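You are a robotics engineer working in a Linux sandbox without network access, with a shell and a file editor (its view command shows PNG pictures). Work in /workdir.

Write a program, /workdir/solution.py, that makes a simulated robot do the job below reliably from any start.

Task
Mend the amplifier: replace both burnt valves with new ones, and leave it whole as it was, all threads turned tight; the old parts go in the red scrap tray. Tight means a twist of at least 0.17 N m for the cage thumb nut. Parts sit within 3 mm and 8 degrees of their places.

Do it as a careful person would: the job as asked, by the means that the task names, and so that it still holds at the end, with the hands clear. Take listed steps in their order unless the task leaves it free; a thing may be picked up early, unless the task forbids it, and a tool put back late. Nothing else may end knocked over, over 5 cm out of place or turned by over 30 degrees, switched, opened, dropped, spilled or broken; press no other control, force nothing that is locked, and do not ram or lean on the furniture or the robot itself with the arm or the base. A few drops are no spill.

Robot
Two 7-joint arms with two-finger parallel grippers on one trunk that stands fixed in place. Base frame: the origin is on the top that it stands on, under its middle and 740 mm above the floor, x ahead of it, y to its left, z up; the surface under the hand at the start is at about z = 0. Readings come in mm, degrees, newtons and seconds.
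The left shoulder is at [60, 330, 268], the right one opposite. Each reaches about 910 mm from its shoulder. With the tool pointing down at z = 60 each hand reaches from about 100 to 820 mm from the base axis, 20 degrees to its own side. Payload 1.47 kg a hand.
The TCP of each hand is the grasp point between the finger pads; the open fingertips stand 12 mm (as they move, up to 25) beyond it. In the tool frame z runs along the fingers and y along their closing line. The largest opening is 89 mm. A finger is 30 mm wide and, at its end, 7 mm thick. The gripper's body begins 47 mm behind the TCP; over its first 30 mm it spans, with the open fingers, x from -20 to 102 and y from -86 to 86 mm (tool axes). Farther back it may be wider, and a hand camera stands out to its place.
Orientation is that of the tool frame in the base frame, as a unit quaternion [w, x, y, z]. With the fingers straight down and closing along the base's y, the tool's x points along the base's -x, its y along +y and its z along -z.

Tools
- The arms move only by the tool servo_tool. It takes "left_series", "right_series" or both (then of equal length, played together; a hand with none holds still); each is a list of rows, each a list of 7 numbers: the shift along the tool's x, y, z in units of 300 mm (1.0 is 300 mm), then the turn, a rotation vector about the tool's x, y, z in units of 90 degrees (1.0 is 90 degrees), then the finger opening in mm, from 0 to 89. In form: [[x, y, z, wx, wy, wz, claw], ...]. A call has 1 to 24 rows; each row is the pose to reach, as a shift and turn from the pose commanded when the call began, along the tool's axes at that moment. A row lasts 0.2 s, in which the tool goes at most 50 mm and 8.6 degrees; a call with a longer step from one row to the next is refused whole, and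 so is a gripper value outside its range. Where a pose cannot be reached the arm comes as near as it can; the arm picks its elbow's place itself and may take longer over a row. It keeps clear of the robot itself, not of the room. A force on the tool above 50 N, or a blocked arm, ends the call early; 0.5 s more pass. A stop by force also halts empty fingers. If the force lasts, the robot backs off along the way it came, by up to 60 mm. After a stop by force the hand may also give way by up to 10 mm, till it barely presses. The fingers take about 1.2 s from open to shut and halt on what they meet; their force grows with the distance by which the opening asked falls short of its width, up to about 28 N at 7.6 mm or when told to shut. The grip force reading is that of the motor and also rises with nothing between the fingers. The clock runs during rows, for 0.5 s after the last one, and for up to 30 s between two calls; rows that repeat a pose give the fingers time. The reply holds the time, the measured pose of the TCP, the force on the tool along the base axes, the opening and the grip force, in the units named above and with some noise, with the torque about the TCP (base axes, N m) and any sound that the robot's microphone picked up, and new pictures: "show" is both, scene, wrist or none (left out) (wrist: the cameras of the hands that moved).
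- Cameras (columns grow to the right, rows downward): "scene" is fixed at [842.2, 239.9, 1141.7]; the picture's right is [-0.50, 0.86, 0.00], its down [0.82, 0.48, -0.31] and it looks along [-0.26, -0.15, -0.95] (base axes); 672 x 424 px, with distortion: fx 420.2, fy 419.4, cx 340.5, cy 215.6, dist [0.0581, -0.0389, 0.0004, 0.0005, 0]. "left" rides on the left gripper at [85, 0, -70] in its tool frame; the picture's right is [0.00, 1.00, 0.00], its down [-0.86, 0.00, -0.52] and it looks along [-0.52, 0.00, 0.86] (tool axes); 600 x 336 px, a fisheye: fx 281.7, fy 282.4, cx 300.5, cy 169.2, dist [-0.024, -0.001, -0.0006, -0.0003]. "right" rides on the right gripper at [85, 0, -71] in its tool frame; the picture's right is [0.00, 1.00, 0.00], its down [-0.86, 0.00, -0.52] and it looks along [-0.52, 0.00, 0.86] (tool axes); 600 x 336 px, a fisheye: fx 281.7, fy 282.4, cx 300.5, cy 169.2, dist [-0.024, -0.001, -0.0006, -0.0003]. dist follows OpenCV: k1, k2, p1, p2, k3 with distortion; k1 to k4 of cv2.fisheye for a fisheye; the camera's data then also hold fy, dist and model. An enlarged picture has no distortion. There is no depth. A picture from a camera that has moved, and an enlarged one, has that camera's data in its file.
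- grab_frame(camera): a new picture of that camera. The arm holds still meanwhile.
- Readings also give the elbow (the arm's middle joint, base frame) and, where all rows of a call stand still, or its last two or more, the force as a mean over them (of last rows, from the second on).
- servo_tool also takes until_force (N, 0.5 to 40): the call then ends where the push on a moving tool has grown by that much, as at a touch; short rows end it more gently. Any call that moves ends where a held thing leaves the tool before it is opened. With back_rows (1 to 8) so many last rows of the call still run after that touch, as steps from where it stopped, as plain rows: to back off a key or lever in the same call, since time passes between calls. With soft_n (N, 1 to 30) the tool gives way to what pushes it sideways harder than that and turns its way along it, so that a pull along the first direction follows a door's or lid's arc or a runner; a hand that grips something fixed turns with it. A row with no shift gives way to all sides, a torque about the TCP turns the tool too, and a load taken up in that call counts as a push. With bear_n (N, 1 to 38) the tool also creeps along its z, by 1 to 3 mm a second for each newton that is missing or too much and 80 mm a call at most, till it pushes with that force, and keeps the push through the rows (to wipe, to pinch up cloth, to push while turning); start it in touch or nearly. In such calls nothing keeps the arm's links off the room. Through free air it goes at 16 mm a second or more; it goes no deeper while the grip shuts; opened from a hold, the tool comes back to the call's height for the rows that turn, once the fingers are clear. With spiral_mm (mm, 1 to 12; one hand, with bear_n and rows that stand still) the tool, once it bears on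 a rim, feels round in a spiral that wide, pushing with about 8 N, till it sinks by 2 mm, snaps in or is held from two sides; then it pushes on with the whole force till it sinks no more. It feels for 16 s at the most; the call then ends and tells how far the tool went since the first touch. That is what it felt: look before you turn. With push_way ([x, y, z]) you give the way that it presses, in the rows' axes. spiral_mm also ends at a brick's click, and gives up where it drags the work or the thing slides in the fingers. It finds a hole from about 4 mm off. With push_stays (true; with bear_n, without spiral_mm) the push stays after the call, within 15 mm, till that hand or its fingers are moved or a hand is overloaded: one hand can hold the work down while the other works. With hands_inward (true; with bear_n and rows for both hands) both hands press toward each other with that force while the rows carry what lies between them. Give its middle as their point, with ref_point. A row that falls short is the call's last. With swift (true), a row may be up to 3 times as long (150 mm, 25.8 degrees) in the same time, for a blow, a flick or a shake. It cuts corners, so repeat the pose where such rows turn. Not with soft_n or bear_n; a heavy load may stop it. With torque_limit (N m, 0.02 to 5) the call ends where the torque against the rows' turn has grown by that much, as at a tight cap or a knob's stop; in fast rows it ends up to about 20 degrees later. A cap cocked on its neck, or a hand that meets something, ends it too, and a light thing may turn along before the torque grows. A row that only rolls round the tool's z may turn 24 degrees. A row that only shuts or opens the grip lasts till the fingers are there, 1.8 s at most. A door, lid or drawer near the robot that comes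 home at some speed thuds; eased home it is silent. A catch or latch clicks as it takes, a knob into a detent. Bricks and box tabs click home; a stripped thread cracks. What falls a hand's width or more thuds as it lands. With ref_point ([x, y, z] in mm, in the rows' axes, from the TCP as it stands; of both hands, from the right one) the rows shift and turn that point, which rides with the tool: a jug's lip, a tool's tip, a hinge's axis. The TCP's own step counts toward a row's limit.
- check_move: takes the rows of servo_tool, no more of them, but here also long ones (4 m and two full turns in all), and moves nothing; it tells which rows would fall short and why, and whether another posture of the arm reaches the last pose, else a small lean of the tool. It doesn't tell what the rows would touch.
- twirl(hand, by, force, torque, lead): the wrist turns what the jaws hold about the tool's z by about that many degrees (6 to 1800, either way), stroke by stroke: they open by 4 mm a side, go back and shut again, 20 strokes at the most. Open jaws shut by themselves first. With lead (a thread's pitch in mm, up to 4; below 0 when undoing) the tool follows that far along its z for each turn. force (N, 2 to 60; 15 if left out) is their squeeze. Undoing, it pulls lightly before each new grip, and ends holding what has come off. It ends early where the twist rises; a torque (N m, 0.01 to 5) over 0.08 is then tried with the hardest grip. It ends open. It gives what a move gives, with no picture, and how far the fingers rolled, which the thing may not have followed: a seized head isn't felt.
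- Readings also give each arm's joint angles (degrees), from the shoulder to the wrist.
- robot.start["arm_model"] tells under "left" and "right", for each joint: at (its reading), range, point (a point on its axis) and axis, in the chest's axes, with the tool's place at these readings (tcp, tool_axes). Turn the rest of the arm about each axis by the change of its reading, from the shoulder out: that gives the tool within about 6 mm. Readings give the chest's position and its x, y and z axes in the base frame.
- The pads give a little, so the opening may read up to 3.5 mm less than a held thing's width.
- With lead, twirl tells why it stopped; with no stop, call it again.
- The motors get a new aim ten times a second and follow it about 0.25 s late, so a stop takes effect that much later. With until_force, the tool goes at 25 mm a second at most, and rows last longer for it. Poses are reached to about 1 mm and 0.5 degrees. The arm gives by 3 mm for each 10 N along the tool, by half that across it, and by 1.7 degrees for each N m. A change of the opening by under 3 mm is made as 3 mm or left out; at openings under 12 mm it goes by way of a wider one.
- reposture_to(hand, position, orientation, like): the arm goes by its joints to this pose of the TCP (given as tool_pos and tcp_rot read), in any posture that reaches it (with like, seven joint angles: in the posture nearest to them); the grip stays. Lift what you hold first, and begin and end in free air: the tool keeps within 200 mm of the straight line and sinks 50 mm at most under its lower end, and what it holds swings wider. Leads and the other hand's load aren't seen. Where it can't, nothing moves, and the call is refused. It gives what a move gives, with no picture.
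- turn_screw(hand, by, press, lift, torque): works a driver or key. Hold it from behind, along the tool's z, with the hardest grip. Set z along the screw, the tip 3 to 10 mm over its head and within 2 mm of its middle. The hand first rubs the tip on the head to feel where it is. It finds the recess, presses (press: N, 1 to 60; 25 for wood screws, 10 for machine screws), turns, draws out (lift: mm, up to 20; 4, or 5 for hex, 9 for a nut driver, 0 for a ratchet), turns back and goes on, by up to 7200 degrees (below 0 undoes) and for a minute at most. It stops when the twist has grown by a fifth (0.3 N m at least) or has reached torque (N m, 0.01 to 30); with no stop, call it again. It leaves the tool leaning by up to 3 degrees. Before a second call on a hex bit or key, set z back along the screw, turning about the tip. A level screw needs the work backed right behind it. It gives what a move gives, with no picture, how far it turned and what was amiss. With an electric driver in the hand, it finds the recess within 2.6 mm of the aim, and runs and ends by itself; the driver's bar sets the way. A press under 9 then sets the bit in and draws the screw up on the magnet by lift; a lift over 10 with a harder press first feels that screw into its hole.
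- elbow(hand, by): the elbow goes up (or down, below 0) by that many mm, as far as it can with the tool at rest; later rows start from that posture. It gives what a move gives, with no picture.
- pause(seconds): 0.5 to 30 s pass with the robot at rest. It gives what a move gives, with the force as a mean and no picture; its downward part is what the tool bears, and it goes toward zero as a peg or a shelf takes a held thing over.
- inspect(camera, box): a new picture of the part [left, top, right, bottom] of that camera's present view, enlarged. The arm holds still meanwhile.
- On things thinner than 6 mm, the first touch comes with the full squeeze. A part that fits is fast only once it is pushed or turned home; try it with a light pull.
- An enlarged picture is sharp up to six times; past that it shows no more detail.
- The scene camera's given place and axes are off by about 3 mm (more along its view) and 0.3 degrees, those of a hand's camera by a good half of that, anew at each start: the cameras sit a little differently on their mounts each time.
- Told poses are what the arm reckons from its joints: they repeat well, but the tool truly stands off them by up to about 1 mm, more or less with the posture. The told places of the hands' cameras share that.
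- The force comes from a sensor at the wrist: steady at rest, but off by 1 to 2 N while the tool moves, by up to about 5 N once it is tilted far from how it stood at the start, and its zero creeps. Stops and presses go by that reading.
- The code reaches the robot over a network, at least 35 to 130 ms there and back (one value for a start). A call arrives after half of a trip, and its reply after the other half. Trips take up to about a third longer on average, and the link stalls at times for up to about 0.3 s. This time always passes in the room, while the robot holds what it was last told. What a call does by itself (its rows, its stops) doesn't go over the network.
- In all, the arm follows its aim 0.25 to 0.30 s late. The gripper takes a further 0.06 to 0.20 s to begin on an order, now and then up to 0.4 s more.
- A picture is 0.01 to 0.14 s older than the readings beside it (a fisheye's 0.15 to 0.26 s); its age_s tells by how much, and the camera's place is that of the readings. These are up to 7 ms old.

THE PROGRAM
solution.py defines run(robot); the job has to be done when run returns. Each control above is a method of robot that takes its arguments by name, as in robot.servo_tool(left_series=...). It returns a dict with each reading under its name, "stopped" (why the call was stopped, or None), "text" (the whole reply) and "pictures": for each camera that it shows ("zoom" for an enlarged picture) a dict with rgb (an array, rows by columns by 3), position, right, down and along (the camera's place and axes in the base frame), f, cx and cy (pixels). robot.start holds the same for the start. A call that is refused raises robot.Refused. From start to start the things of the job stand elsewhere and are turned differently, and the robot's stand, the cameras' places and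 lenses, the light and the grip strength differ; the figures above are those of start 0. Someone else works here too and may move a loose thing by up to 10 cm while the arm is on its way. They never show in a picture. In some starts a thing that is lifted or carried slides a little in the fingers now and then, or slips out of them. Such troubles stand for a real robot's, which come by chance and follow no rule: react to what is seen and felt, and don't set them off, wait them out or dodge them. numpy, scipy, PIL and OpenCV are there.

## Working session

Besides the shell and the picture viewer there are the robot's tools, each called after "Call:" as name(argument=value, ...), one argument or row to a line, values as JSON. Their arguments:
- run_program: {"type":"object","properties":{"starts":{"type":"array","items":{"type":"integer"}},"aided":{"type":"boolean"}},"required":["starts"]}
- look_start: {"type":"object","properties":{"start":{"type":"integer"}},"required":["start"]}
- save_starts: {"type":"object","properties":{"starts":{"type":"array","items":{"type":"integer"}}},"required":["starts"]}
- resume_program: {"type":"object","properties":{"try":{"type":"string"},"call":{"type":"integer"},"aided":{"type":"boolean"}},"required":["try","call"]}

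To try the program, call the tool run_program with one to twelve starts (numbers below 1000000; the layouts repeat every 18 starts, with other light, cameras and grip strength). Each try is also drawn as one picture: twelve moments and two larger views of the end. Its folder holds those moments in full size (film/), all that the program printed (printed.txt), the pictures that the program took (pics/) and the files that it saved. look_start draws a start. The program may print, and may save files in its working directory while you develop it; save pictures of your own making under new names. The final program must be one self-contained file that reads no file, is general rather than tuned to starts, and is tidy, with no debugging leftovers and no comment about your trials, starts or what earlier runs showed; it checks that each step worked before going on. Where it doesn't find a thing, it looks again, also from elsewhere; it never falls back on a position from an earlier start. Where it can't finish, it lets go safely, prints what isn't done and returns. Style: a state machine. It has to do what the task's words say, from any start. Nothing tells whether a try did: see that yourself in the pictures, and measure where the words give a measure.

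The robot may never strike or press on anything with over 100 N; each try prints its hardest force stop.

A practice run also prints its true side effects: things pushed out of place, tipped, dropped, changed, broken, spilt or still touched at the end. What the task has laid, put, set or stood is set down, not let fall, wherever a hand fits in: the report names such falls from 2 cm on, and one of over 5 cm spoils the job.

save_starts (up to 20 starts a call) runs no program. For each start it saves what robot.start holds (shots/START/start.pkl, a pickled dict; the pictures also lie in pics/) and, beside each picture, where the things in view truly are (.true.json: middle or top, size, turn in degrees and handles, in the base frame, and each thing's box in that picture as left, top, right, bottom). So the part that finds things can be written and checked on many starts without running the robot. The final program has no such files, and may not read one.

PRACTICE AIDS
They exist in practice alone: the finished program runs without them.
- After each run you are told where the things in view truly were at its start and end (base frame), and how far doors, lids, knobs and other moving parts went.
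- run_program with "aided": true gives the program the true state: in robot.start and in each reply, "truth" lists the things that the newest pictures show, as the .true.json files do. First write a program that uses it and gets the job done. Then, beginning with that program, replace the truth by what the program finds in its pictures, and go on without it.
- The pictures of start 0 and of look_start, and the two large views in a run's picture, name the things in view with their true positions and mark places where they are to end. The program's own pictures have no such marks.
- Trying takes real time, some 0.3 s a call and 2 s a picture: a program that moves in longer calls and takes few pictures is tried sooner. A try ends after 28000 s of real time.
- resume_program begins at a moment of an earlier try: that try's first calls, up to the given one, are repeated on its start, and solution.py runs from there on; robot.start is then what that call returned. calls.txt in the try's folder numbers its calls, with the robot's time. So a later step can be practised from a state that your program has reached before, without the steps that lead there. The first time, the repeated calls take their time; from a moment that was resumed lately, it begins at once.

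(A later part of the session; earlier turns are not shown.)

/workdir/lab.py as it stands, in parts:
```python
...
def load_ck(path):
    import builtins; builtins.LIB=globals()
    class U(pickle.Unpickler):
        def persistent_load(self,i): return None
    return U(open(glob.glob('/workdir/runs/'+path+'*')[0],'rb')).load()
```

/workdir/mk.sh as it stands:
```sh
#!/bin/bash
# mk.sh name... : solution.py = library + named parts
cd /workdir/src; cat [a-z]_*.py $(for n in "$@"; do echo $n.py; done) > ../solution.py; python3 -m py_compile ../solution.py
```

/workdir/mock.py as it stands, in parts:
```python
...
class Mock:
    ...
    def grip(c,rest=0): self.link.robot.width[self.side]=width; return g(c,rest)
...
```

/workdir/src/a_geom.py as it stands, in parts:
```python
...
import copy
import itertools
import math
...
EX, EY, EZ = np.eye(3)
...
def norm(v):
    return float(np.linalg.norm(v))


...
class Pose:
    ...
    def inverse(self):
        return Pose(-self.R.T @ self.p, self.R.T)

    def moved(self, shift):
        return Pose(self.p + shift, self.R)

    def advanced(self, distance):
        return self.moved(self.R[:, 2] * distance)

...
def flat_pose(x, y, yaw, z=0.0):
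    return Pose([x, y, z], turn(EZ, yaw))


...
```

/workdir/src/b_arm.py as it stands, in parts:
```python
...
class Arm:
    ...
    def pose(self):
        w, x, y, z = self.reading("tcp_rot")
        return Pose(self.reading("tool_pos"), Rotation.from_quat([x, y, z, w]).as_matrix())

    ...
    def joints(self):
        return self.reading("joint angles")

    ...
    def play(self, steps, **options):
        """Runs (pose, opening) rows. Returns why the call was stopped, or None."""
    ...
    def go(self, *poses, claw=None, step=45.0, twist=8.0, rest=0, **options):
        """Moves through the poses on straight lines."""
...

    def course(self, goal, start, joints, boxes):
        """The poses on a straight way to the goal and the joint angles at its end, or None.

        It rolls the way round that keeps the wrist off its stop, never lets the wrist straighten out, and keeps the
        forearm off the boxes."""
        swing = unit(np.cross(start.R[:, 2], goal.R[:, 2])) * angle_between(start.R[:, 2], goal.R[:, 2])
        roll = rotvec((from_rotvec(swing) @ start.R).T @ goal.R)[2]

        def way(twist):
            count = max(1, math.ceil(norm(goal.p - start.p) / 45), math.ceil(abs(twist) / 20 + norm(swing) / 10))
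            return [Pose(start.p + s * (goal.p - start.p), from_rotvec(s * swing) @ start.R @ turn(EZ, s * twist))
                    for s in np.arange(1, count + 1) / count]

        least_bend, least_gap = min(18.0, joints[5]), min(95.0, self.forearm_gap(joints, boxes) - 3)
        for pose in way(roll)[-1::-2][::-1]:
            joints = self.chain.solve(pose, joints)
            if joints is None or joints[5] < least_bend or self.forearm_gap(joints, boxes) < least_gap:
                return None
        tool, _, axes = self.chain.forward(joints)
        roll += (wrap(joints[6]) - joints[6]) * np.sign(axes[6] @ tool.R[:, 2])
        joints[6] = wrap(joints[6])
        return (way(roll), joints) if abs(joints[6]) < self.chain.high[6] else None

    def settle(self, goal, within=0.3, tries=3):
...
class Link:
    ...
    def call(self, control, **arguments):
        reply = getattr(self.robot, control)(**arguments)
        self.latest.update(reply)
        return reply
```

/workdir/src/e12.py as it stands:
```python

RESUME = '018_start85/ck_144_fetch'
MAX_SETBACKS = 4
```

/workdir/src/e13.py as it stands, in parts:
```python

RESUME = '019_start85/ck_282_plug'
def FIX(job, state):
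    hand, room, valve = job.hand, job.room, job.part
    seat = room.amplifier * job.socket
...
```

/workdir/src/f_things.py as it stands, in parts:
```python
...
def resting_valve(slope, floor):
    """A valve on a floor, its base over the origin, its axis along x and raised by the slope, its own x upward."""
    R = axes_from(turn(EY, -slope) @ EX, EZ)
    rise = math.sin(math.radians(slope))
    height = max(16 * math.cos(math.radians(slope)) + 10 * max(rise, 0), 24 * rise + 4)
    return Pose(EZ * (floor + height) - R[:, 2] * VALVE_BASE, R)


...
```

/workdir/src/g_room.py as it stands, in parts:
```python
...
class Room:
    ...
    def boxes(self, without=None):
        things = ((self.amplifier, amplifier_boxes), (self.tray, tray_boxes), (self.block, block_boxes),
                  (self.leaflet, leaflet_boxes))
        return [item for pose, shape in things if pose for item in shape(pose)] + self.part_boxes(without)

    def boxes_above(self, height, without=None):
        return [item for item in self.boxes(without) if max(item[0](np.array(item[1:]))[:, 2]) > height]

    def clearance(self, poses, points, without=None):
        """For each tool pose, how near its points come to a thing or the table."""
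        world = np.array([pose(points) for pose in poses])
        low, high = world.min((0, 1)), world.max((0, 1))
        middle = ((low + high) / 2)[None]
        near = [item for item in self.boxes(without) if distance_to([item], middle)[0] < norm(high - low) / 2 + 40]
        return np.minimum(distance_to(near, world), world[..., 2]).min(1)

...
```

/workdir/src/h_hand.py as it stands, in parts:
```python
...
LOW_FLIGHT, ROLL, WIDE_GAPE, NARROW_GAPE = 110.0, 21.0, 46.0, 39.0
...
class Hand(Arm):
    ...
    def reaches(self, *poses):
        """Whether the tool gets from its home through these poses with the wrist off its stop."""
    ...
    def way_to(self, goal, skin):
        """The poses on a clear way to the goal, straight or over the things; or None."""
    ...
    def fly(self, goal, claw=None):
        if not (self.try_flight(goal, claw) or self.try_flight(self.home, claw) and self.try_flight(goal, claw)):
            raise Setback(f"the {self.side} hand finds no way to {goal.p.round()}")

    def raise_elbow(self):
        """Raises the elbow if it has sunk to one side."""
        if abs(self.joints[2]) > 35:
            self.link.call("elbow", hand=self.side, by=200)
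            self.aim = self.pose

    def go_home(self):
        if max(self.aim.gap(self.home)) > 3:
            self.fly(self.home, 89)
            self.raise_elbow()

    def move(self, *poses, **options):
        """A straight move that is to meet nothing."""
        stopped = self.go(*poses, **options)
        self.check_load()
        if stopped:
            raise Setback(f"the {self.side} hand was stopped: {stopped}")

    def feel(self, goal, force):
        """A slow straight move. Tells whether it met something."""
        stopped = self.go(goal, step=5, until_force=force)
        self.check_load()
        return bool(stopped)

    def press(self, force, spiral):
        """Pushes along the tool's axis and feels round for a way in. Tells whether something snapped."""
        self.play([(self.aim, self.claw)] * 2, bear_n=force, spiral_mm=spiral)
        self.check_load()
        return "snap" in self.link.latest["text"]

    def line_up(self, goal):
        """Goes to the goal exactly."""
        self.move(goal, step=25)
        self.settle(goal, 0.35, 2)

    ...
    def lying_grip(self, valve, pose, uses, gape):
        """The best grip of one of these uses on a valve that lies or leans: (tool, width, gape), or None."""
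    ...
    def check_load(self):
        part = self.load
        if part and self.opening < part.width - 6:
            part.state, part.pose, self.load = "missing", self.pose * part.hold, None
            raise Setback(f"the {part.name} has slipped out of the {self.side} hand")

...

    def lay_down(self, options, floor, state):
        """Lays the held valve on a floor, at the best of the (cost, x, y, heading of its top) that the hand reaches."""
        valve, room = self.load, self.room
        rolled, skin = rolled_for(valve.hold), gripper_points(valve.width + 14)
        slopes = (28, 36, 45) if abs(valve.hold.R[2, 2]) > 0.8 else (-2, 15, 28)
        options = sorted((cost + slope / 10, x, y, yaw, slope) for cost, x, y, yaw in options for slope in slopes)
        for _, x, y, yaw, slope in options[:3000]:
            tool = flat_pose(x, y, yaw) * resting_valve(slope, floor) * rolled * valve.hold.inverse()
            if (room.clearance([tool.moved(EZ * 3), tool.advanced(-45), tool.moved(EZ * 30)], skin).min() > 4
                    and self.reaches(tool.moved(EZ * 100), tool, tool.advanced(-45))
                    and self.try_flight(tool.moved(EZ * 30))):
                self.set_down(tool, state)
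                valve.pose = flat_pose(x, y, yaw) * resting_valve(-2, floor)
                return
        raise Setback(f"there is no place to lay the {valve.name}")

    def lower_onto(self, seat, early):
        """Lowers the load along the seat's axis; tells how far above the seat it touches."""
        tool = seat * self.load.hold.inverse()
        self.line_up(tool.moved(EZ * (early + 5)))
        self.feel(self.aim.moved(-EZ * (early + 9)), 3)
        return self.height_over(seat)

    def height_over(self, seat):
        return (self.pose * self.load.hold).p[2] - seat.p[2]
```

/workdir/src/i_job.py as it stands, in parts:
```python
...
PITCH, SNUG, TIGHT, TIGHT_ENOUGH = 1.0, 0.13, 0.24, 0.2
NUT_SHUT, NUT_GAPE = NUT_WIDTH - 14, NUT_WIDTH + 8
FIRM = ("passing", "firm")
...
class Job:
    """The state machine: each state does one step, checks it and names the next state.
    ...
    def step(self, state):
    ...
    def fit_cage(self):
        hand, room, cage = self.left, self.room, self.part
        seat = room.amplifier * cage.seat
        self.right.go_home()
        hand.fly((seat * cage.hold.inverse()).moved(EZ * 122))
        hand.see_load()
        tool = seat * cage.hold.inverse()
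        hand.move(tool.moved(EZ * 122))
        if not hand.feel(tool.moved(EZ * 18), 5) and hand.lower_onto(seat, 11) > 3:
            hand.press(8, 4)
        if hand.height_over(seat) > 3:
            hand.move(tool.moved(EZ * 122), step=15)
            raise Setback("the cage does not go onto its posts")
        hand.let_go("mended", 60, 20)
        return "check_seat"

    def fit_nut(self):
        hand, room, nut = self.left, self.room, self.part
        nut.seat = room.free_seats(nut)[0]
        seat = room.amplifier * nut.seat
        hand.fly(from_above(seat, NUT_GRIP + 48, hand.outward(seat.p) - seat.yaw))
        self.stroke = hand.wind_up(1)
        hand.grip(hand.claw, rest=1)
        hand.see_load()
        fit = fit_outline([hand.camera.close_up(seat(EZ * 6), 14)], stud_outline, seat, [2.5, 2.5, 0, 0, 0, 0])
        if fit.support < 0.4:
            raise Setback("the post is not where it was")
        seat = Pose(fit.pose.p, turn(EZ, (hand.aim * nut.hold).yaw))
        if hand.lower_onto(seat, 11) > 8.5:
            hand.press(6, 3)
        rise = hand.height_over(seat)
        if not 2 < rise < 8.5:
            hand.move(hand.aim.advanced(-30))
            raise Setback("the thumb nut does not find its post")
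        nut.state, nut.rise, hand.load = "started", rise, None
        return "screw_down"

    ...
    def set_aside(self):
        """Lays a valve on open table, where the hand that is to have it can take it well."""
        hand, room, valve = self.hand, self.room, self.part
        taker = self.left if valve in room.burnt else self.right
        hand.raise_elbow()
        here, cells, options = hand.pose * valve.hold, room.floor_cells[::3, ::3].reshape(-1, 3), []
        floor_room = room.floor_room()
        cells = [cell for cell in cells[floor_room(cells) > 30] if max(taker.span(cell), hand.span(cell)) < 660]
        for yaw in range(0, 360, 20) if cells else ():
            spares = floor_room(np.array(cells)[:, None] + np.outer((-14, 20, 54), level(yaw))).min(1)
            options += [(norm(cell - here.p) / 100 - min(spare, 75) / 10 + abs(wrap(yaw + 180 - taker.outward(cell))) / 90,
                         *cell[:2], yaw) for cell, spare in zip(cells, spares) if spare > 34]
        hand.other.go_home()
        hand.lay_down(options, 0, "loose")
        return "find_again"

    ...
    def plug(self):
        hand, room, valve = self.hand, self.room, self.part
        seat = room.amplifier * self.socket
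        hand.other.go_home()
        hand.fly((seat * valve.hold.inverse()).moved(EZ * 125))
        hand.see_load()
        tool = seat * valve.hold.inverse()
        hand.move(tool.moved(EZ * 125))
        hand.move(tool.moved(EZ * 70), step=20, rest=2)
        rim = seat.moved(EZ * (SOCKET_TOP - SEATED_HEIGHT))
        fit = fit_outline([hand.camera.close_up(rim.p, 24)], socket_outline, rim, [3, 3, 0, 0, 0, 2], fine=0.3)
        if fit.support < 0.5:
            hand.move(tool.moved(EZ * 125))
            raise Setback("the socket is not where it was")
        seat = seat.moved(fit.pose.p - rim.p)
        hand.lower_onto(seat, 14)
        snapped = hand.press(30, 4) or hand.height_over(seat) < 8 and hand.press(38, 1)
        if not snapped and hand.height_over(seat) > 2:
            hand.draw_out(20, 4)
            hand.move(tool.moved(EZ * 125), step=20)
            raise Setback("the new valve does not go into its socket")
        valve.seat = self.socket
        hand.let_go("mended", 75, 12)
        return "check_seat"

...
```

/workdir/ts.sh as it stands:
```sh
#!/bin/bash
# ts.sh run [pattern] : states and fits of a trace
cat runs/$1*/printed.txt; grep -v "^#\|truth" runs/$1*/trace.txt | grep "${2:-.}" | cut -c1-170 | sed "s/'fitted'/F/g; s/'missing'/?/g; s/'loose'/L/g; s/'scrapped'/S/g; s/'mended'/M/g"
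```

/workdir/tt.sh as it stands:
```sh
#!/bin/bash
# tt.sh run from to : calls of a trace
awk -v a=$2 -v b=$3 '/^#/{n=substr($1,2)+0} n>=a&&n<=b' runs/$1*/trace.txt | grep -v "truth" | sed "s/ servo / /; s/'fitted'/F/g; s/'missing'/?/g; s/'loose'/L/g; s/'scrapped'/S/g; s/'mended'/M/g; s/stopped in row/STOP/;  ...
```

Call:
resume_program(
  try="019_start85",
  call=282,
)

```text
start 85: the program crashed; ended at 520 s after 1 calls; force stops 0; side effects: none; picture: runs/020_start85/film.png
truly, at the start (base frame, mm): amplifier chassis middle [568.0, 68.0, 77.0], turned 88.0 degrees; valve cage middle [561.0, 68.0, 96.0], turned 88.0 degrees; new valve middle [665.0, -236.0, 15.0], turned -3.0 degrees; new valve middle [604.0, -138.0, 40.0], turned -40.0 degrees; cage thumb nut middle [559.0, 0.0, 149.0], turned 88.0 degrees; cage thumb nut middle [563.0, 136.0, 149.0], turned 88.0 degrees; burnt valve middle [560.0, 42.0, 84.0], turned 88.0 degrees; burnt valve middle [562.0, 94.0, 84.0], turned 88.0 degrees; red scrap tray top [563.0, 417.0, 3.0], turned 55.0 degrees; amplifier leaflet middle [220.0, 0.0, 133.0], turned 83.0 degrees
truly, at the end (base frame, mm): amplifier chassis middle [568.0, 68.0, 77.0], turned 88.0 degrees; valve cage middle [410.0, 43.0, 46.0], turned 90.0 degrees; new valve middle [561.0, 42.0, 84.0], turned 89.0 degrees; new valve middle [654.0, -129.0, 15.0], turned -87.0 degrees; cage thumb nut middle [447.0, 283.0, 6.0], turned 158.0 degrees; cage thumb nut middle [422.0, 198.0, 6.0], turned 98.0 degrees; burnt valve middle [530.0, 413.0, 19.0], turned -138.0 degrees; burnt valve middle [581.0, 423.0, 19.0], turned -123.0 degrees; red scrap tray top [563.0, 417.0, 3.0], turned 55.0 degrees; green band t-shirt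 middle [411.0, -544.0, 46.0], its own corners (two of the hem, then the upper outer ends) [[313.0, -501.0, 2.0], [345.0, -520.0, 1.0], [315.0, -584.0, 30.0], [315.0, -569.0, 4.0]], the middle of its top edge [470.0, -565.0, 79.0], 13% lying open; amplifier leaflet middle [220.0, 1.0, 133.0], turned 83.0 degrees; red scrap tray middle [563.0, 417.0, 15.0], turned 55.0 degrees; valve block middle [601.0, -243.0, 12.0], turned 86.0 degrees
Traceback (most recent call last):
  File "solution.py", line 2320, in run
    state = globals().get('FIX', lambda j, s: s)(job, state)
  File "solution.py", line 2328, in FIX
    hand.fly((seat * valve.hold.inverse()).moved(EZ * 125))
    ~~~~~~~~^^^^^^^^^^^^^^^^^^^^^^^^^^^^^^^^^^^^^^^^^^^^^^^
  File "solution.py", line 1274, in fly
    if not (self.try_flight(goal, claw) or self.try_flight(self.home, claw) and self.try_flight(goal, claw)):
            ~~~~~~~~~~~~~~~^^^^^^^^^^^^
  File "solution.py", line 1265, in try_flight
    self.check_load()
    ~~~~~~~~~~~~~~~^^
  File "solution.py", line 1512, in check_load
    raise Setback(f"the {part.name} has slipped out of the {self.side} hand")
<run_path>.Setback: the new valve has slipped out of the left hand
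```

```bash
cd /workdir; python3 - <<'EOF'
s=open('src/e13.py').read()
s=s.replace("RESUME = '019_start85/ck_282_plug'\ndef FIX(job, state):\n","RESUME = '018_start85/ck_144_fetch'\nMAX_SETBACKS = 3\ndef HOOK(job, state):\n    if state != 'plug': return state\n")
open('src/e13.py','w').write(s)
EOF
./mk.sh dev e13
```

```text
(no output)
```

Call:
resume_program(
  try="018_start85",
  call=144,
)

```text
start 85: the program ran to its end; ended at 542 s after 216 calls; force stops 0; side effects: head new0 is still touched; picture: runs/021_start85/film.png
truly, at the start (base frame, mm): amplifier chassis middle [568.0, 68.0, 77.0], turned 88.0 degrees; valve cage middle [561.0, 68.0, 96.0], turned 88.0 degrees; new valve middle [665.0, -236.0, 15.0], turned -3.0 degrees; new valve middle [604.0, -138.0, 40.0], turned -40.0 degrees; cage thumb nut middle [559.0, 0.0, 149.0], turned 88.0 degrees; cage thumb nut middle [563.0, 136.0, 149.0], turned 88.0 degrees; burnt valve middle [560.0, 42.0, 84.0], turned 88.0 degrees; burnt valve middle [562.0, 94.0, 84.0], turned 88.0 degrees; red scrap tray top [563.0, 417.0, 3.0], turned 55.0 degrees; amplifier leaflet middle [220.0, 0.0, 133.0], turned 83.0 degrees
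truly, at the end (base frame, mm): amplifier chassis middle [568.0, 68.0, 77.0], turned 88.0 degrees; valve cage middle [410.0, 43.0, 46.0], turned 90.0 degrees; new valve middle [566.0, 55.0, 122.0], turned 98.0 degrees; new valve middle [604.0, -138.0, 40.0], turned -41.0 degrees; cage thumb nut middle [447.0, 283.0, 6.0], turned 158.0 degrees; cage thumb nut middle [422.0, 198.0, 6.0], turned 98.0 degrees; burnt valve middle [530.0, 413.0, 19.0], turned -138.0 degrees; burnt valve middle [581.0, 423.0, 19.0], turned -123.0 degrees; red scrap tray top [563.0, 417.0, 3.0], turned 55.0 degrees; valve block middle [602.0, -243.0, 12.0], turned 85.0 degrees; amplifier leaflet middle [220.0, 0.0, 133.0], turned 83.0 degrees; green band t-shirt middle [411.0, -544.0, 46.0], its own corners (two of the hem, then the upper outer ends) [[313.0, -501.0, 2.0], [345.0, -520.0, 1.0], [315.0, -584.0, 30.0], [315.0, -569.0, 4.0]], the middle of its top edge [470.0, -565.0, 79.0], 13% lying open; red scrap tray middle [563.0, 417.0, 15.0], turned 55.0 degrees
6 12.4] F [-0.4  0.  -0.3] Tz -0.01 op 28.1 
  10: off [ 0.4 -0.3  9.9] F [-0.3  0.   0. ] Tz -0.01 op 28.1 
  8: off [-0.1 -0.3  7.8] F [-0.5  0.   0. ] Tz 0.0 op 28.1 
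  6: off [ 0.2 -0.3  6.8] F [-0.4  0.  -0.1] Tz -0.01 op 28.1 
  4: off [ 0.3 -0.4  4.2] F [-0.3  0.  -0.5] Tz 0.01 op 28.1 
  2: off [ 0.7 -0.4  1.7] F [-0.4  0.1 -0.1] Tz 0.0 op 28.1 
  0: off [ 0.9 -0.6  1.7] F [-0.2 -0.1  1.6] Tz 0.0 op 28.1 
  -2: off [ 0.8 -0.8  1.7] F [-1.4  0.5  5.5] Tz 0.0 op 28.1 
  -4: off [ 1.3 -1.5  1.8] F [-1.5  0.3  8.2] Tz 0.0 op 28.1 
  -6: off [ 1.5 -1.5  1.7] F [-2.6  0.6 11.1] Tz -0.01 op 28.1 
  -8: off [ 1.9 -1.5  1.8] F [-3.2  1.  13.8] Tz -0.01 op 28.1 
  -10: off [ 2.3 -1.7  1.8] F [-3.6  1.6 16.8] Tz -0.01 op 28.1 
  out False
trial 0 0 16 hold [-10.6   0.8  27.1] [-0.113  0.    -0.994]
  14: off [-0.2  0.6 13.7] F [-0.5 -0.3 -0.3] Tz 0.01 op 28.1 
  12: off [-0.6  0.4 12.2] F [-0.4 -0.2 -0.4] Tz 0.01 op 28.1 
  10: off [-0.5  0.2  9.2] F [-0.3 -0.1 -0.3] Tz 0.0 op 28.1 
  8: off [-0.7  0.6  7.1] F [-0.2  0.1 -0.5] Tz 0.01 op 28.1 
  6: off [-0.7  0.6  6.1] F [-0.5 -0.2 -0.5] Tz 0.01 op 28.1 
  4: off [-0.8  0.4  3.7] F [-0.2  0.  -0.2] Tz 0.0 op 28.1 
  2: off [-0.3  0.4  2. ] F [-0.4  0.   0.5] Tz 0.0 op 28.1 
  0: off [-0.1  0.1  2.1] F [-1.2  0.4  3.4] Tz 0.0 op 28.1 
  -2: off [ 1.  -0.3  2. ] F [-1.6  0.6  6.1] Tz 0.0 op 28.1 
  -4: off [ 1.5 -0.5  2.2] F [-0.6  0.2  8.4] Tz 0.0 op 28.1 
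  -6: off [ 1.6 -0.5  2.2] F [-2.2  1.  11.6] Tz -0.01 op 28.1 
  -8: off [ 2.1 -0.9  2.3] F [-3.   1.3 14.5] Tz -0.01 op 28.1 
  -10: off [ 2.8 -1.2  2.2] F [-2.7  1.3 17.2] Tz -0.02 op 28.1 
  out False
trial 0 3.5 0 hold [-10.5   0.9  27.2] [-0.111  0.    -0.994]
  14: off [-0.6  4.3 14.1] F [-0.5 -0.1 -0.4] Tz 0.0 op 28.1 
  12: off [-0.7  3.9 11.8] F [-0.4  0.  -0.4] Tz 0.0 op 28.1 
  10: off [-0.3  3.6  9.6] F [-0.3 -0.1 -0.5] Tz -0.01 op 28.1 
  8: off [-0.3  3.7  7.3] F [-0.4 -0.1 -0.2] Tz 0.01 op 28.1 
  6: off [-0.   3.7  5.3] F [-0.4 -0.1 -0.6] Tz 0.0 op 28.1 
  4: off [-0.1  3.6  4.1] F [-0.4  0.  -0.3] Tz 0.01 op 28.1 
  2: off [-0.   3.6  2.2] F [-0.6  0.4  1.1] Tz 0.0 op 28.1 
  0: off [0.3 3.4 2.2] F [-1.1  0.5  3.7] Tz 0.01 op 28.1 
  -2: off [0.4 3.4 2. ] F [-1.4  1.   6.6] Tz 0.0 op 28.1 
  -4: off [1.  2.9 2.1] F [-1.7  1.1  9.3] Tz -0.01 op 28.1 
  -6: off [1.7 2.7 2.2] F [-2.   1.1 12. ] Tz 0.0 op 28.1 
  -8: off [2.  2.6 2.2] F [-2.8  1.4 14.9] Tz -0.02 op 28.1 
  -10: off [2.9 2.2 2.2] F [-3.5  1.8 17.9] Tz -0.01 op 28.1 
  out False
```

```bash
cd /workdir; head -88 runs/021_start85/printed.txt | sed 's/Tz.*op/op/' | cut -c1-80; ./ts.sh 021 | grep "see_load\|socket" | cut -c1-150
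```

```text
trial 0 0 0 hold [-0.8  0.8 31. ] [ 0.018  0.    -1.   ]
  14: off [-0.1 -0.1 13.6] F [-0.1  0.  -0.1] op 28.3 
  12: off [ 0.1 -0.1 12.5] F [-0.2 -0.2  1.2] op 28.3 
  10: off [ 0.2 -0.  11.4] F [-0.4  0.   3.1] op 28.3 
  8: off [ 0.6 -0.3  9.5] F [-0.5  0.1  3.6] op 28.3 
  6: off [ 0.4 -0.4  9. ] F [0.  0.4 4.8] op 28.3 
  4: off [ 0.4 -0.5  7.3] F [-0.4  0.6  5.6] op 28.3 
  2: off [ 0.5 -0.3  7.1] F [-1.8  0.2  8.9] op 28.3 
  0: off [ 0.6 -0.5  7.1] F [-3.1  1.7 12.5] op 28.3 
  -2: off [ 0.6 -0.3  5.8] F [-3.6  1.2 13.6] op 28.3 
  -4: off [ 0.7 -0.6  5.3] F [-4.4  1.6 15.8] op 28.3 
  -6: off [ 0.7 -0.7  4.5] F [-5.2  2.1 17.6] op 28.3 
  -8: off [ 0.8 -0.8  4.1] F [-6.7  2.9 20.3] op 28.3 
  -10: off [ 0.9 -0.4 -0. ] F [-5.4  2.8 16.9] op 28.3 SNAP
  out True
trial 0 -2 0 hold [-0.9  0.6 31.3] [ 0.03  0.   -1.  ]
  14: off [-0.3 -1.7 13.4] F [-0.2 -0.1  0.1] op 28.3 
  12: off [ 0.2 -2.6 13. ] F [-0.3 -0.7  2.4] op 28.3 
  10: off [ 0.4 -2.3 13. ] F [-1.3  0.2  6. ] op 28.3 
  8: off [ 0.7 -2.6 13. ] F [-1.4  0.7  8.6] op 28.3 
  6: off [ 1.1 -3.  12.7] F [-2.2  1.1 11.5] op 28.3 
  4: off [ 1.7 -3.2 12.9] F [-2.5  0.8 14.3] op 28.3 
  2: off [ 1.9 -3.3 12.9] F [-3.2  1.3 17.2] op 28.3 
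  0: off [ 3.6 -4.2 12.8] F [-2.1  0.9 19.1] op 28.3 
  -2: off [ 3.5 -4.3 12.8] F [-2.2  1.1 21.7] op 28.3 
  -4: off [ 3.6 -4.2 12.8] F [-3.5  1.9 25.1] op 28.3 
  -6: off [ 4.4 -5.   2. ] F [ 1.   0.5 31.5] op 28.1 
  -8: off [ 4.6 -5.   1.9] F [-1.3  1.4 35.6] op 28.1 
  out False
trial 2 0 0 hold [-10.7  -0.   33.3] [-0.062 -0.    -0.998]
  14: off [ 1.4 -0.1 14. ] F [-0.4 -0.1 -0.3] op 28.1 
  12: off [ 1.4 -0.3 11.4] F [-0.4 -0.1 -0.2] op 28.1 
  10: off [ 1.8 -0.5  9.3] F [-0.3 -0.3 -0.1] op 28.1 
  8: off [ 1.7 -0.4  8.2] F [-0.3 -0.3  0.1] op 28.1 
  6: off [ 1.6 -0.2  5.8] F [-0.2 -0.3 -0.2] op 28.1 
  4: off [ 1.8 -0.2  3.5] F [-0.4 -0.2 -0.1] op 28.1 
  2: off [ 1.8 -0.2  1.7] F [-0.1 -0.4 -0.3] op 28.1 
  0: off [ 1.9 -0.3  0.5] F [-0.2 -0.3  0.7] op 28.1 
  -2: off [ 2.2 -0.4  0.5] F [-0.9  0.   3.6] op 28.1 
  -4: off [ 2.5 -0.5  0.5] F [-1.1  0.6  6.2] op 28.1 
  -6: off [ 3.7 -1.   0.5] F [-1.8  0.4 10.3] op 28.1 
  -8: off [ 3.7 -1.   0.5] F [-1.9  0.6 11.7] op 28.1 
  -10: off [ 4.  -1.2  0.5] F [-2.9  1.  14.7] op 28.1 
  out False
trial -2 0 0 hold [-6.6  0.7 26.2] [-0.051  0.    -0.999]
  14: off [-2.6  0.7 14.3] F [-0.3 -0.3 -0.4] op 28.1 
  12: off [-2.8  0.9 11.1] F [-0.1 -0.4 -0.3] op 28.1 
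  10: off [-2.8  0.6 10. ] F [ 0.  -0.6 -0.2] op 28.1 
  8: off [-2.7  0.7  7.5] F [-0.2 -0.3 -0.1] op 28.1 
  6: off [-2.   0.6  7.1] F [-0.3 -0.3  1.9] op 28.1 
  4: off [-1.4  0.5  7.1] F [-0.2  0.2  5.1] op 28.1 
  2: off [-1.3  0.3  7.3] F [-1.2  0.7  8.2] op 28.1 
  0: off [-0.4 -0.   7.1] F [-1.9  1.1 10.8] op 28.1 
  -2: off [0.1 0.1 7.1] F [-2.2  0.9 13.5] op 28.1 
  -4: off [0.1 0.  7.1] F [-2.6  1.4 16.4] op 28.1 
  -6: off [ 0.8 -0.5  7.3] F [-3.   1.6 19. ] op 28.1 
  -8: off [ 2.3 -0.5  7.2] F [-3.4  2.  21.8] op 28.1 
  -10: off [ 2.6 -1.7  2.2] F [-2.2  1.9 36.3] op 28.1 
  out False
trial 0 2 0 hold [-10.5   0.7  26.6] [-0.105  0.    -0.994]
  14: off [-0.6  2.7 14.7] F [-0.3 -0.2 -0.5] op 28.1 
  12: off [-0.5  2.5 12.2] F [-0.4 -0.4 -0.3] op 28.1 
  10: off [-0.5  2.5  9.9] F [-0.4 -0.1 -0.3] op 28.1 
  8: off [-0.1  2.4  7.6] F [-0.5 -0.2 -0.4] op 28.1 
  6: off [-0.1  2.5  6.4] F [-0.6 -0.2 -0.2] op 28.1 
  4: off [-0.2  2.5  4.1] F [-0.3  0.  -0.1] op 28.1 
  2: off [0.  2.2 2.4] F [-0.3 -0.1  0.5] op 28.1 
  0: off [0.3 2.1 2.4] F [-0.9  0.2  3.6] op 28.1 
  -2: off [0.5 2.  2.4] F [-1.1  0.8  6.3] op 28.1 
  -4: off [0.8 1.7 2.4] F [-1.8  1.   9.2] op 28.1 
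  -6: off [1.8 1.5 2.3] F [-2.3  0.4 12. ] op 28.1 
  -8: off [2.1 1.4 2.3] F [-3.1  1.1 15. ] op 28.1 
  -10: off [2.9 1.2 2.4] F [-3.6  1.3 17.8] op 28.1 
  out False
trial 0 0 8 hold [-10.6   0.6  27.1] [-0.111  0.    -0.994]
  14: off [-0.3  0.3 14. ] F [-0.2  0.  -0.3] op 28.1 
  12: off [ 0.   0.3 12.9] F [-0.3 -0.1 -0.2] op 28.1 
  10: off [ 0.1  0.4 10. ] F [-0.4 -0.2 -0.1] op 28.1 
  8: off [0.1 0.3 7.9] F [-0.2  0.  -0.2] op 28.1 
  6: off [-0.5  0.3  5.6] F [-0.4  0.1  0.1] op 28.1 
  4: off [-0.7 -0.3  4.8] F [-0.4  0.1 -0.1] op 28.1 
  2: off [-0.6 -0.1  2.2] F [-0.4 -0.1 -0.2] op 28.1 
  0: off [-0.1 -0.3  2.1] F [-0.7 -0.1  2.8] op 28.1 
  -2: off [ 0.6 -0.8  2.2] F [-1.2  0.4  4.8] op 28.1 
  -4: off [ 0.7 -0.7  2.2] F [-1.8  0.3  7.5] op 28.1 
  -6: off [ 1.8 -1.6  2.1] F [-2.2  0.9 11.9] op 28.1 
  -8: off [ 2.2 -1.8  2. ] F [-3.   1.2 14.8] op 28.1 
  -10: off [ 2.7 -1.9  2. ] F [-3.4  1.5 16.2] op 28.1 
     fit see_load valve_outline sup 0.71 seen 0.92 moved [-0.6, 1.1, -0.4] 0.7deg -> [498.4,-130.1,267.9] yaw -76.9 z[0.128,0.761,0.636]
     fit see_load valve_outline sup 0.72 seen 0.86 moved [0.7, -0.4, 1.4] 0.7deg -> [562.2,43.2,154.1] yaw -1.8 z[0.006,0.005,1.0]
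     fit HOOK socket_outline sup 1.00 seen 1.00 moved [0.1, -0.2, 0.0] 0.0deg -> [561.3,42.3,54.0] yaw -1.8 z[-0.0,0.0,1.0]
     fit see_load valve_outline sup 0.70 seen 0.86 moved [0.4, -0.5, -0.3] 0.7deg -> [561.5,43.9,153.1] yaw -1.8 z[0.008,0.008,1.0]
     fit see_load valve_outline sup 0.38 seen 0.78 moved [-0.9, -1.6, 0.5] 0.1deg -> [559.7,41.3,154.9] yaw -2.1 z[0.002,0.0,1.0]
     fit see_load valve_outline sup 0.51 seen 0.74 moved [-2.9, -3.2, 2.5] 2.6deg -> [557.6,39.7,156.9] yaw -2.1 z[0.028,0.035,0.999]
     fit see_load valve_outline sup 0.56 seen 0.81 moved [-5.9, -7.7, -2.3] 5.3deg -> [554.7,35.2,152.1] yaw -2.2 z[-0.055,-0.073,0.996]
     fit see_load valve_outline sup 0.54 seen 0.80 moved [0.4, 0.3, 1.1] 0.7deg -> [561.9,42.5,154.9] yaw -1.7 z[0.009,0.009,1.0]
     fit see_load valve_outline sup 0.61 seen 0.78 moved [3.3, 3.1, 6.8] 0.7deg -> [564.8,45.3,160.6] yaw -1.7 z[0.008,0.008,1.0]
     fit see_load valve_outline sup 0.63 seen 0.71 moved [6.1, 7.2, 11.4] 5.7deg -> [567.6,49.4,165.2] yaw -1.8 z[0.061,0.079,0.995]
     fit see_load valve_outline sup 0.45 seen 0.71 moved [-1.3, -1.2, 0.3] 2.4deg -> [560.0,42.2,153.9] yaw -1.8 z[0.031,0.033,0.999]
     fit see_load valve_outline sup 0.61 seen 0.70 moved [0.3, -0.9, 5.0] 3.8deg -> [561.5,42.5,158.6] yaw -1.9 z[-0.035,-0.054,0.998]
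     fit see_load valve_outline sup 0.63 seen 0.80 moved [-1.8, -3.5, -0.2] 3.1deg -> [559.5,39.9,153.4] yaw -1.9 z[-0.028,-0.044,0.999]
     fit see_load valve_outline sup 0.58 seen 0.81 moved [0.7, -0.8, -0.5] 0.3deg -> [562.2,42.4,153.1] yaw -1.9 z[-0.003,-0.0,1.0]
     fit see_load valve_outline sup 0.58 seen 0.81 moved [0.7, -0.8, -0.5] 0.3deg -> [562.2,42.4,153.1] yaw -1.9 z[-0.003,-0.001,1.0]
     fit see_load valve_outline sup 0.64 seen 0.73 moved [0.4, -0.5, -0.4] 0.3deg -> [561.9,42.6,153.1] yaw -1.9 z[-0.003,-0.001,1.0]
     fit see_load valve_outline sup 0.60 seen 0.81 moved [0.6, -0.6, -0.4] 0.1deg -> [561.7,42.0,153.1] yaw -1.9 z[0.001,0.005,1.0]
     fit see_load valve_outline sup 0.62 seen 0.81 moved [0.7, -0.4, 0.3] 0.0deg -> [561.4,42.2,153.5] yaw -2.2 z[0.003,0.006,1.0]
     fit see_load valve_outline sup 0.63 seen 0.80 moved [0.7, -0.5, -0.0] 0.1deg -> [561.4,41.5,153.7] yaw -1.6 z[0.002,0.006,1.0]
```

```bash
cd /workdir
grep -h -o "out of reach.*" runs/*/trace.txt | sed 's/[0-9]\+/N/g' | sort | uniq -c; cat mock.py; cat > t21.py <<'EOF'
from lab import *
job,st=load_ck('019_start85/ck_648_pick')
h=job.hand; tool=job.grip[0]; goal=tool.advanced(-60); print(h.aim.p,h.joints,goal.p,goal.R.round(2))
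skin=h.skin(89); print('direct',h.way_to(goal,skin) is not None,'home',h.way_to(h.home,skin) is not None)
tall=h.room.boxes_above(LOW_FLIGHT-5)
j=h.course(h.home,h.aim,h.joints,tall)[1]; print(j)
for H in (150,200,250,300,370):
    st=goal.moved(EZ*(H-goal.p[2])); c=h.course(st,h.home,j,tall); print(H,c and c[1].round(), c and (lambda d: d and d[1].round())(h.course(goal,st,c[1],tall)))
print(h.room.clearance([goal.moved(EZ*k) for k in (0,30,60,100,150)],skin))
EOF
python3 t21.py; ./tt.sh 019 648 652 200
```

```text
     17 out of reach, approached as far as the arm can: row N
     64 out of reach, approached as far as the arm can: row N (row N: the arm would meet the robot's body; short by N.N mm and N.N degrees)
"""Kinematic dry run: no physics, fits succeed at their guess."""
import sys
import lab
from lab import *
G=vars(lab)
class Mock:
    def __init__(s,n):
        s.start,s.V,s.T=start(n); s.now=dict(s.start); s.t=0; s.width={'left':0,'right':0}; s.calls=0
        arms=arms_of(s.start); s.chain={h:a.chain for h,a in arms.items()}; s.aim={h:a.pose for h,a in arms.items()}; s.worst=[]
    def servo_tool(s,**k):
        h='left' if 'left_series' in k else 'right'; base=s.aim[h]; j=np.array(s.now[h+'_joint angles']); last=np.zeros(7); s.calls+=1
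        assert 1<=len(k[h+'_series'])<=24
        for r in k[h+'_series']:
            r=np.array(r); f=3 if k.get('swift') else 1
            d=norm(r[:3]-last[:3])*300; a=norm(rotvec(from_rotvec(last[3:6]*90).T@from_rotvec(r[3:6]*90)))
            pure=d<1e-3 and norm(r[3:5]-last[3:5])<1e-4
            assert d<=50*f and a<=(24 if pure and f==1 else 8.6*f),(d,a,k.keys()); last=r
            assert 0<=r[6]<=89
            p=base*Pose(r[:3]*300,from_rotvec(r[3:6]*90)); q=s.chain[h].solve(p,j,0.5)
            if q is None or abs(q[6])>178: s.worst.append((s.calls,h,p.p.round()))
            if q is not None: j=q
            s.t+=0.2
        s.aim[h]=p; x,y,z,w=Rotation.from_matrix(p.R).as_quat(); s.t+=.6
        if r[6]>s.width[h]: s.width[h]=0
        s.now.update({h+'_tool_pos':list(p.p),h+'_tcp_rot':[w,x,y,z],h+'_joint angles':list(j),h+'_opening':max(r[6],s.width[h]),'time_s':s.t})
        tight='torque_limit' in k and JOB.part.rise<0.9
        s.now[h+'_wrist_torque']=[0,0,.3*tight]
        return dict(s.now,stopped='torque' if tight else None,text='snap')
    def elbow(s,hand,by):
        s.now[hand+'_joint angles']=list(s.chain[hand].solve(s.aim[hand],[10,-20,-10,110,0,90,0])); s.t+=2; return dict(s.now)
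    def inspect(s,camera,box): return dict(s.now,pictures={'zoom':s.start['pictures'][camera]})
    def grab_frame(s,camera): return dict(s.now,pictures={camera:s.start['pictures'][camera]})
real_fit=fit_outline
G['fit_outline']=lambda views,outline,pose,*a,**k: Fit(pose,0.8,1.0)
G['mount_error']=lambda *a: vec(.01,0,0)
G['stripe_turned']=lambda v,p,s: (p*flat_pose(0,0,-90 if abs(p.R[2,2])>.9 else np.random.uniform(-180,180)),.3)
_take=Hand.close_on
def take(self,part,tool,width):
    self.link.robot.width[self.side]=0; self._w=width; g=self.grip
    def grip(c,rest=0): self.link.robot.width[self.side]=width; return g(c,rest)
    self.grip=grip; _take(self,part,tool,width); del self.grip
Hand.close_on=take
_grip=Arm.play
def play(self,steps,**k):
    if steps and steps[-1][1]<11.5: self.link.robot.width[self.side]=24.8
    return _grip(self,steps,**k)
Hand.play=play
def feel(self,goal,force):
    who=sys._getframe(1).f_code.co_name
    up={'set_down':10,'roll_away':4,'lower_onto':4+(6 if self.load and self.load.kind=='nut' else 0)}.get(who,0)
    self.go(goal.moved(EZ*up),step=5); return up>0
Hand.feel=feel
_furn=Room.furnish; _map=Room.map_floor
def furnish(self,views):
    T=JOB.link.robot.T; V=list(JOB.link.robot.V.values()); _furn(self,V)
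    c=tr(T,'valve cage')[0]; self.amplifier=flat_pose(*c['centre'][:2],c['yaw']); return True
Room.furnish=furnish; Room.map_floor=lambda self,v:_map(self,list(JOB.link.robot.V.values()))
def search_block(self):
    self.left.go_home(); self.right.look(self.room.block.p,300,400,100); self.right.calibrate(block_outline,self.room.block,23,130,240)
    for v,t in zip(self.room.new,tr(self.link.robot.T,'new valve')):
        c=np.array(t['centre'],float)
        if t['tilt']==0: v.state,v.pose='standing',flat_pose(*c[:2],t['yaw'],54)
        else:
            v.state='loose'; slope=90-t['tilt'] if t['tilt']<80 else -2
            ps=[Pose(c,(flat_pose(0,0,t['yaw']+a)*resting_valve(slope,0)).R) for a in (FLIP*90,0,180,45,135,125)]
            v.pose=next((p for p in ps if distance_to(self.room.boxes(v),p(np.outer([-28,0,28],EZ))).min()>11),ps[0])
    return 'choose'
Job.search_block=search_block
def see_loose(self,part,near,swings):
    assert len(self.look_round(near(EZ*18),95,230,swings))==2; return part.pose
Hand.see_loose=see_loose
Job.check_tray=lambda self:(self.see_tray(),'choose')[1]
Mock.Refused=type('Refused',(Exception,),{})
FLIP=1
if __name__=='__main__':
  for n in [int(a) for a in sys.argv[1:]]:
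    t0=time.time(); np.random.seed(n); FLIP=1 if n<18 else -1; robot=Mock(n); JOB=job=Job(robot); state='survey'; seq=[]
    while state:
        t1=time.time()
        if state not in('choose','use_load'): seq.append(state)
        if state=='fetch_part': seq[-1]+=str(job.part.pose.p[:2].round().astype(int).tolist())
        state=job.step(state)
        if time.time()-t1>8: seq[-1]+=f'<{time.time()-t1:.0f}s>'
        if job.setbacks: print([(v.state,v.pose.p.round(),v.pose.R[:,2].round(2)) for v in job.room.new if v.pose], job.room.block.p, job.room.block.yaw); break
    print(n,'OK' if not job.setbacks else 'FAIL',f'sim {robot.t:.0f}s calls {robot.calls} cpu {time.time()-t0:.0f}s',' '.join(s for s in seq if '<' in s or '[' in s or s in('set_aside','roll_away')),seq[-1],robot.worst[:2],flush=True)
[189.3 303.8 268.8] [ 19.6 -95.1  -2.6 164.1  -4.3  96.5 -58.4] [244.62991209 302.0458875   88.98895946] [[-0.93 -0.38 -0.03]
 [-0.38  0.93 -0.01]
 [ 0.03  0.   -1.  ]]
direct True home True
[ -5.11995333 -21.8832439   -2.17600197 116.85533105  -0.81528515
  85.00853039  -7.07587345]
150 [  28.  -63.  -21.  172.  -18.   72. -134.] [  44.  -66.  -50.  177.  -47.   69. -117.]
200 [  31.  -65.  -19.  165.  -16.   81. -133.] [  44.  -66.  -50.  177.  -47.   69. -117.]
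250 [  33.  -64.  -17.  156.  -13.   88. -132.] [  44.  -66.  -50.  177.  -47.   69. -117.]
300 [  34.  -62.  -15.  147.  -12.   95. -132.] [  44.  -66.  -50.  177.  -47.   69. -117.]
370 [  36.  -57.  -13.  134.  -10.  103. -132.] [  44.  -66.  -50.  177.  -47.   69. -117.]
[-0.59713751 -0.59713751 -0.59713751  5.63011901 26.1175279 ]
#648 t=1210.2 (2r) l[11] [189.3,303.8,268.8] F[-0.3,-0.4,0.8] T[0.06,-0.01,0.0] op 88.9/0.1 j7 -58.4 left hand out of reach, approached as far as the arm can: row 1 (row 1: the arm would meet the robo
      fit_loose_valve 1.00 [255.2,306.3,15.0] yaw -158.7 z[0.927,0.375,0.02]
      looks_burnt False
== fetch_lying (call 648) real 3185s [L, L, L, S, S, M, L]
== pick_up (call 648) real 3186s [L, L, L, S, S, M, L]
#649 t=1214.7 (8r) l[15] [189.3,303.8,268.8] F[-0.2,-0.3,0.7] T[0.04,-0.01,0.0] op 54.9/0.0 j7 -58.4 left hand out of reach, approached as far as the arm can: row 1 (row 1: the arm would meet the robo
#650 t=1215.6 (2r) l[12] [190.3,303.8,264.4] F[-0.3,-0.3,0.9] T[0.05,-0.02,0.0] op 54.9/0.0 j7 -59.6 left hand out of reach, approached as far as the arm can: row 1 (row 1: the arm would meet the robo
#651 t=1217.8 (5r) l[8] [420.7,379.4,359.9] F[-0.4,0.0,0.6] T[-0.01,-0.06,-0.01] op 54.9/0.0 j7 -6.7
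!! SETBACK pick_up
```

```bash
cd /workdir; python3 - <<'EOF'
def sub(p, old, new):
    s=open(p).read(); assert s.count(old)==1,(p,old,s.count(old)); open(p,'w').write(s.replace(old,new))
sub('src/b_arm.py','''    def course(self, goal, start, joints, boxes):
        """The poses on a straight way to the goal and the joint angles at its end, or None.

        It rolls the way round that keeps the wrist off its stop, never lets the wrist straighten out, and keeps the
        forearm off the boxes."""''','''    def column_gap(self, pose):
        """How near the gripper and its camera come to the axis of the arm's own column."""
        corners = pose([(102, 0, -70), (0, 60, -100), (0, -60, -100), (-38, 0, -100)])
        return np.linalg.norm((corners - self.chain.shoulder)[:, :2], axis=1).min()

    def course(self, goal, start, joints, boxes):
        """The poses on a straight way to the goal and the joint angles at its end, or None.

        It rolls the way round that keeps the wrist off its stop, never lets the wrist straighten out, keeps the
        forearm off the boxes and the gripper off the column."""''')
sub('src/b_arm.py','''        return (way(roll), joints) if abs(joints[6]) < self.chain.high[6] else None
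''','''        poses = way(roll)
        if abs(joints[6]) > self.chain.high[6] or min(map(self.column_gap, poses)) < min(110, self.column_gap(start) - 3):
            return None
        return poses, joints
''')
sub('src/h_hand.py','''    def press(self, force, spiral):
        """Pushes along the tool's axis and feels round for a way in. Tells whether something snapped."""
        self.play([(self.aim, self.claw)] * 2, bear_n=force, spiral_mm=spiral)
        self.check_load()
        return "snap" in self.link.latest["text"]
''','''    def press(self, force, rows=12, **options):
        """Pushes straight down for a while. Tells whether that was cut short."""
        way = [float(v) for v in self.aim.R.T @ -EZ]
        stopped = self.play([(self.aim, self.claw)] * rows, bear_n=force, push_way=way, **options)
        self.check_load()
        return bool(stopped)

    def grope(self, force, spiral):
        """Feels round with the load for a way in, and comes back to the middle if there is none."""
        start = self.aim
        if not self.press(force, 2, spiral_mm=spiral):
            self.move(start.moved(EZ * (self.aim.p - start.p)[2]), step=3)
''')
sub('src/h_hand.py','''    def lower_onto(self, seat, early):
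        """Lowers the load along the seat's axis; tells how far above the seat it touches."""
        tool = seat * self.load.hold.inverse()
        self.line_up(tool.moved(EZ * (early + 5)))
        self.feel(self.aim.moved(-EZ * (early + 9)), 3)
''','''    def lower_onto(self, seat, early, force=3):
        """Lowers the load along the seat's axis; tells how far above the seat it meets that force."""
        tool = seat * self.load.hold.inverse()
        self.line_up(tool.moved(EZ * (early + 5)))
        self.feel(self.aim.moved(-EZ * (early + 9)), force, 2.5)
''')
sub('src/h_hand.py','''    def feel(self, goal, force):
        """A slow straight move. Tells whether it met something."""
        stopped = self.go(goal, step=5, until_force=force)''','''    def feel(self, goal, force, step=5.0):
        """A slow straight move. Tells whether it met something."""
        stopped = self.go(goal, step=step, until_force=force)''')
sub('src/h_hand.py','''    def lay_down(self, options, floor, state):
        """Lays the held valve on a floor, at the best of the (cost, x, y, heading of its top) that the hand reaches."""''',
'''    def lay_down(self, options, floor, state, suits=lambda x, y, yaw: True):
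        """Lays the held valve on a floor, at the best suitable (cost, x, y, heading of its top) that the hand reaches."""''')
sub('src/h_hand.py','''                    and self.reaches(tool.moved(EZ * 100), tool, tool.advanced(-45))
''','''                    and self.reaches(tool.moved(EZ * 100), tool, tool.advanced(-45)) and suits(x, y, yaw)
''')
sub('src/i_job.py','hand.press(8, 4)','hand.grope(8, 4)')
sub('src/i_job.py','hand.press(6, 3)','hand.grope(6, 3)')
sub('src/i_job.py','''        hand.lower_onto(seat, 14)
        snapped = hand.press(30, 4) or hand.height_over(seat) < 8 and hand.press(38, 1)
        if not snapped and hand.height_over(seat) > 2:
''','''        if hand.lower_onto(seat, 14, 7) > ON_RIM:
            hand.grope(10, 4)
        for force in (28, 38):
            if hand.height_over(seat) < ON_RIM and not self.link.heard("snap"):
                hand.press(force)
        if not self.link.heard("snap") and hand.height_over(seat) > 1.5:
''')
sub('src/i_job.py','NUT_SHUT, NUT_GAPE','ON_RIM = 10.8\nNUT_SHUT, NUT_GAPE')
sub('src/b_arm.py','''        self.latest.update(reply)
        return reply
''','''        self.latest.update(reply)
        return reply

    def heard(self, sound):
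        """Whether the last reply tells of that sound."""
        return sound in self.latest.get("text", "")
''')
sub('src/i_job.py','''        taker = self.left if valve in room.burnt else self.right
        hand.raise_elbow()
''','''        taker, uses = (self.left, FIRM) if valve in room.burnt else (self.right, ("passing",))

        @functools.cache
        def suits(x, y, yaw):
            return all(taker.lying_grip(valve, flat_pose(x, y, yaw) * resting_valve(-2, 0).moved(EY * roll), uses, WIDE_GAPE)
                       for roll in (-12, 12))

        hand.raise_elbow()
''')
sub('src/i_job.py','hand.lay_down(options, 0, "loose")','hand.lay_down(options, 0, "loose", suits)')
sub('src/a_geom.py','import itertools','import functools\nimport itertools')
sub('mock.py',"def feel(self,goal,force):","def feel(self,goal,force,step=5):")
EOF
cat > m5.py <<'EOF'
# mock with the first plug failing twice -> left sets aside
import mock
from mock import *
_plug=Job.plug
def plug(self):
    if not getattr(self,'_f',0):
        self._f=1; h=self.hand; h.other.go_home(); h.fly((self.room.amplifier*self.socket*self.part.hold.inverse()).moved(EZ*125)); h.go_home(); return 'set_aside'
    return _plug(self)
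Job.plug=plug
for n in [int(a) for a in sys.argv[1:]]:
    t0=time.time(); np.random.seed(n); mock.FLIP=1; robot=Mock(n); mock.JOB=job=Job(robot); state='survey'; seq=[]
    while state:
        t1=time.time(); s=state; state=job.step(state)
        if s=='set_aside': seq.append(f"{job.hand.side} {job.part.pose.p[:2].round()} {time.time()-t1:.0f}s")
        if job.setbacks: break
    print(n,'OK' if not job.setbacks else 'FAIL',seq,robot.worst[:2],flush=True)
EOF
export OMP_NUM_THREADS=1 OPENBLAS_NUM_THREADS=1; (timeout 550 python3 m5.py 0 1 2 3 4 5 6 7 8 > m_a.txt 2>&1 & timeout 550 python3 m5.py 9 10 11 12 13 14 15 16 17 > m_b.txt 2>&1; wait); cat m_a.txt m_b.txt
```

```text
The amplifier is mended.
0 OK ['left [ 259. -193.] 4s'] []
The amplifier is mended.
1 OK ['left [ 473. -148.] 2s'] []
The amplifier is mended.
2 OK ['right [ 430. -257.] 1s'] []
The amplifier is mended.
3 OK ['right [ 401. -238.] 1s'] []
The amplifier is mended.
4 OK ['right [ 484. -275.] 0s'] []
The amplifier is mended.
5 OK ['right [ 358. -239.] 2s'] []
The amplifier is mended.
6 OK ['right [ 430. -257.] 1s'] []
The amplifier is mended.
7 OK ['left [ 241. -211.] 4s'] []
The amplifier is mended.
8 OK ['right [ 340. -257.] 1s'] []
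The amplifier is mended.
9 OK ['right [ 245. -245.] 1s'] []
The amplifier is mended.
10 OK ['left [ 276. -276.] 1s'] []
The amplifier is mended.
11 OK ['right [ 358. -239.] 1s'] []
The amplifier is mended.
12 OK ['left [ 258. -258.] 1s'] []
The amplifier is mended.
13 OK ['left [322. 281.] 3s', 'right [ 457. -179.] 1s'] []
find_again: the left hand finds no way to [420. 380. 360.]
14 FAIL ['left [ 259. -283.] 8s'] []
The amplifier is mended.
15 OK ['right [ 340. -257.] 1s'] []
The amplifier is mended.
16 OK ['left [365. 266.] 1s', 'right [ 443. -181.] 0s'] []
The amplifier is mended.
17 OK ['left [403. -67.] 1s'] []
```

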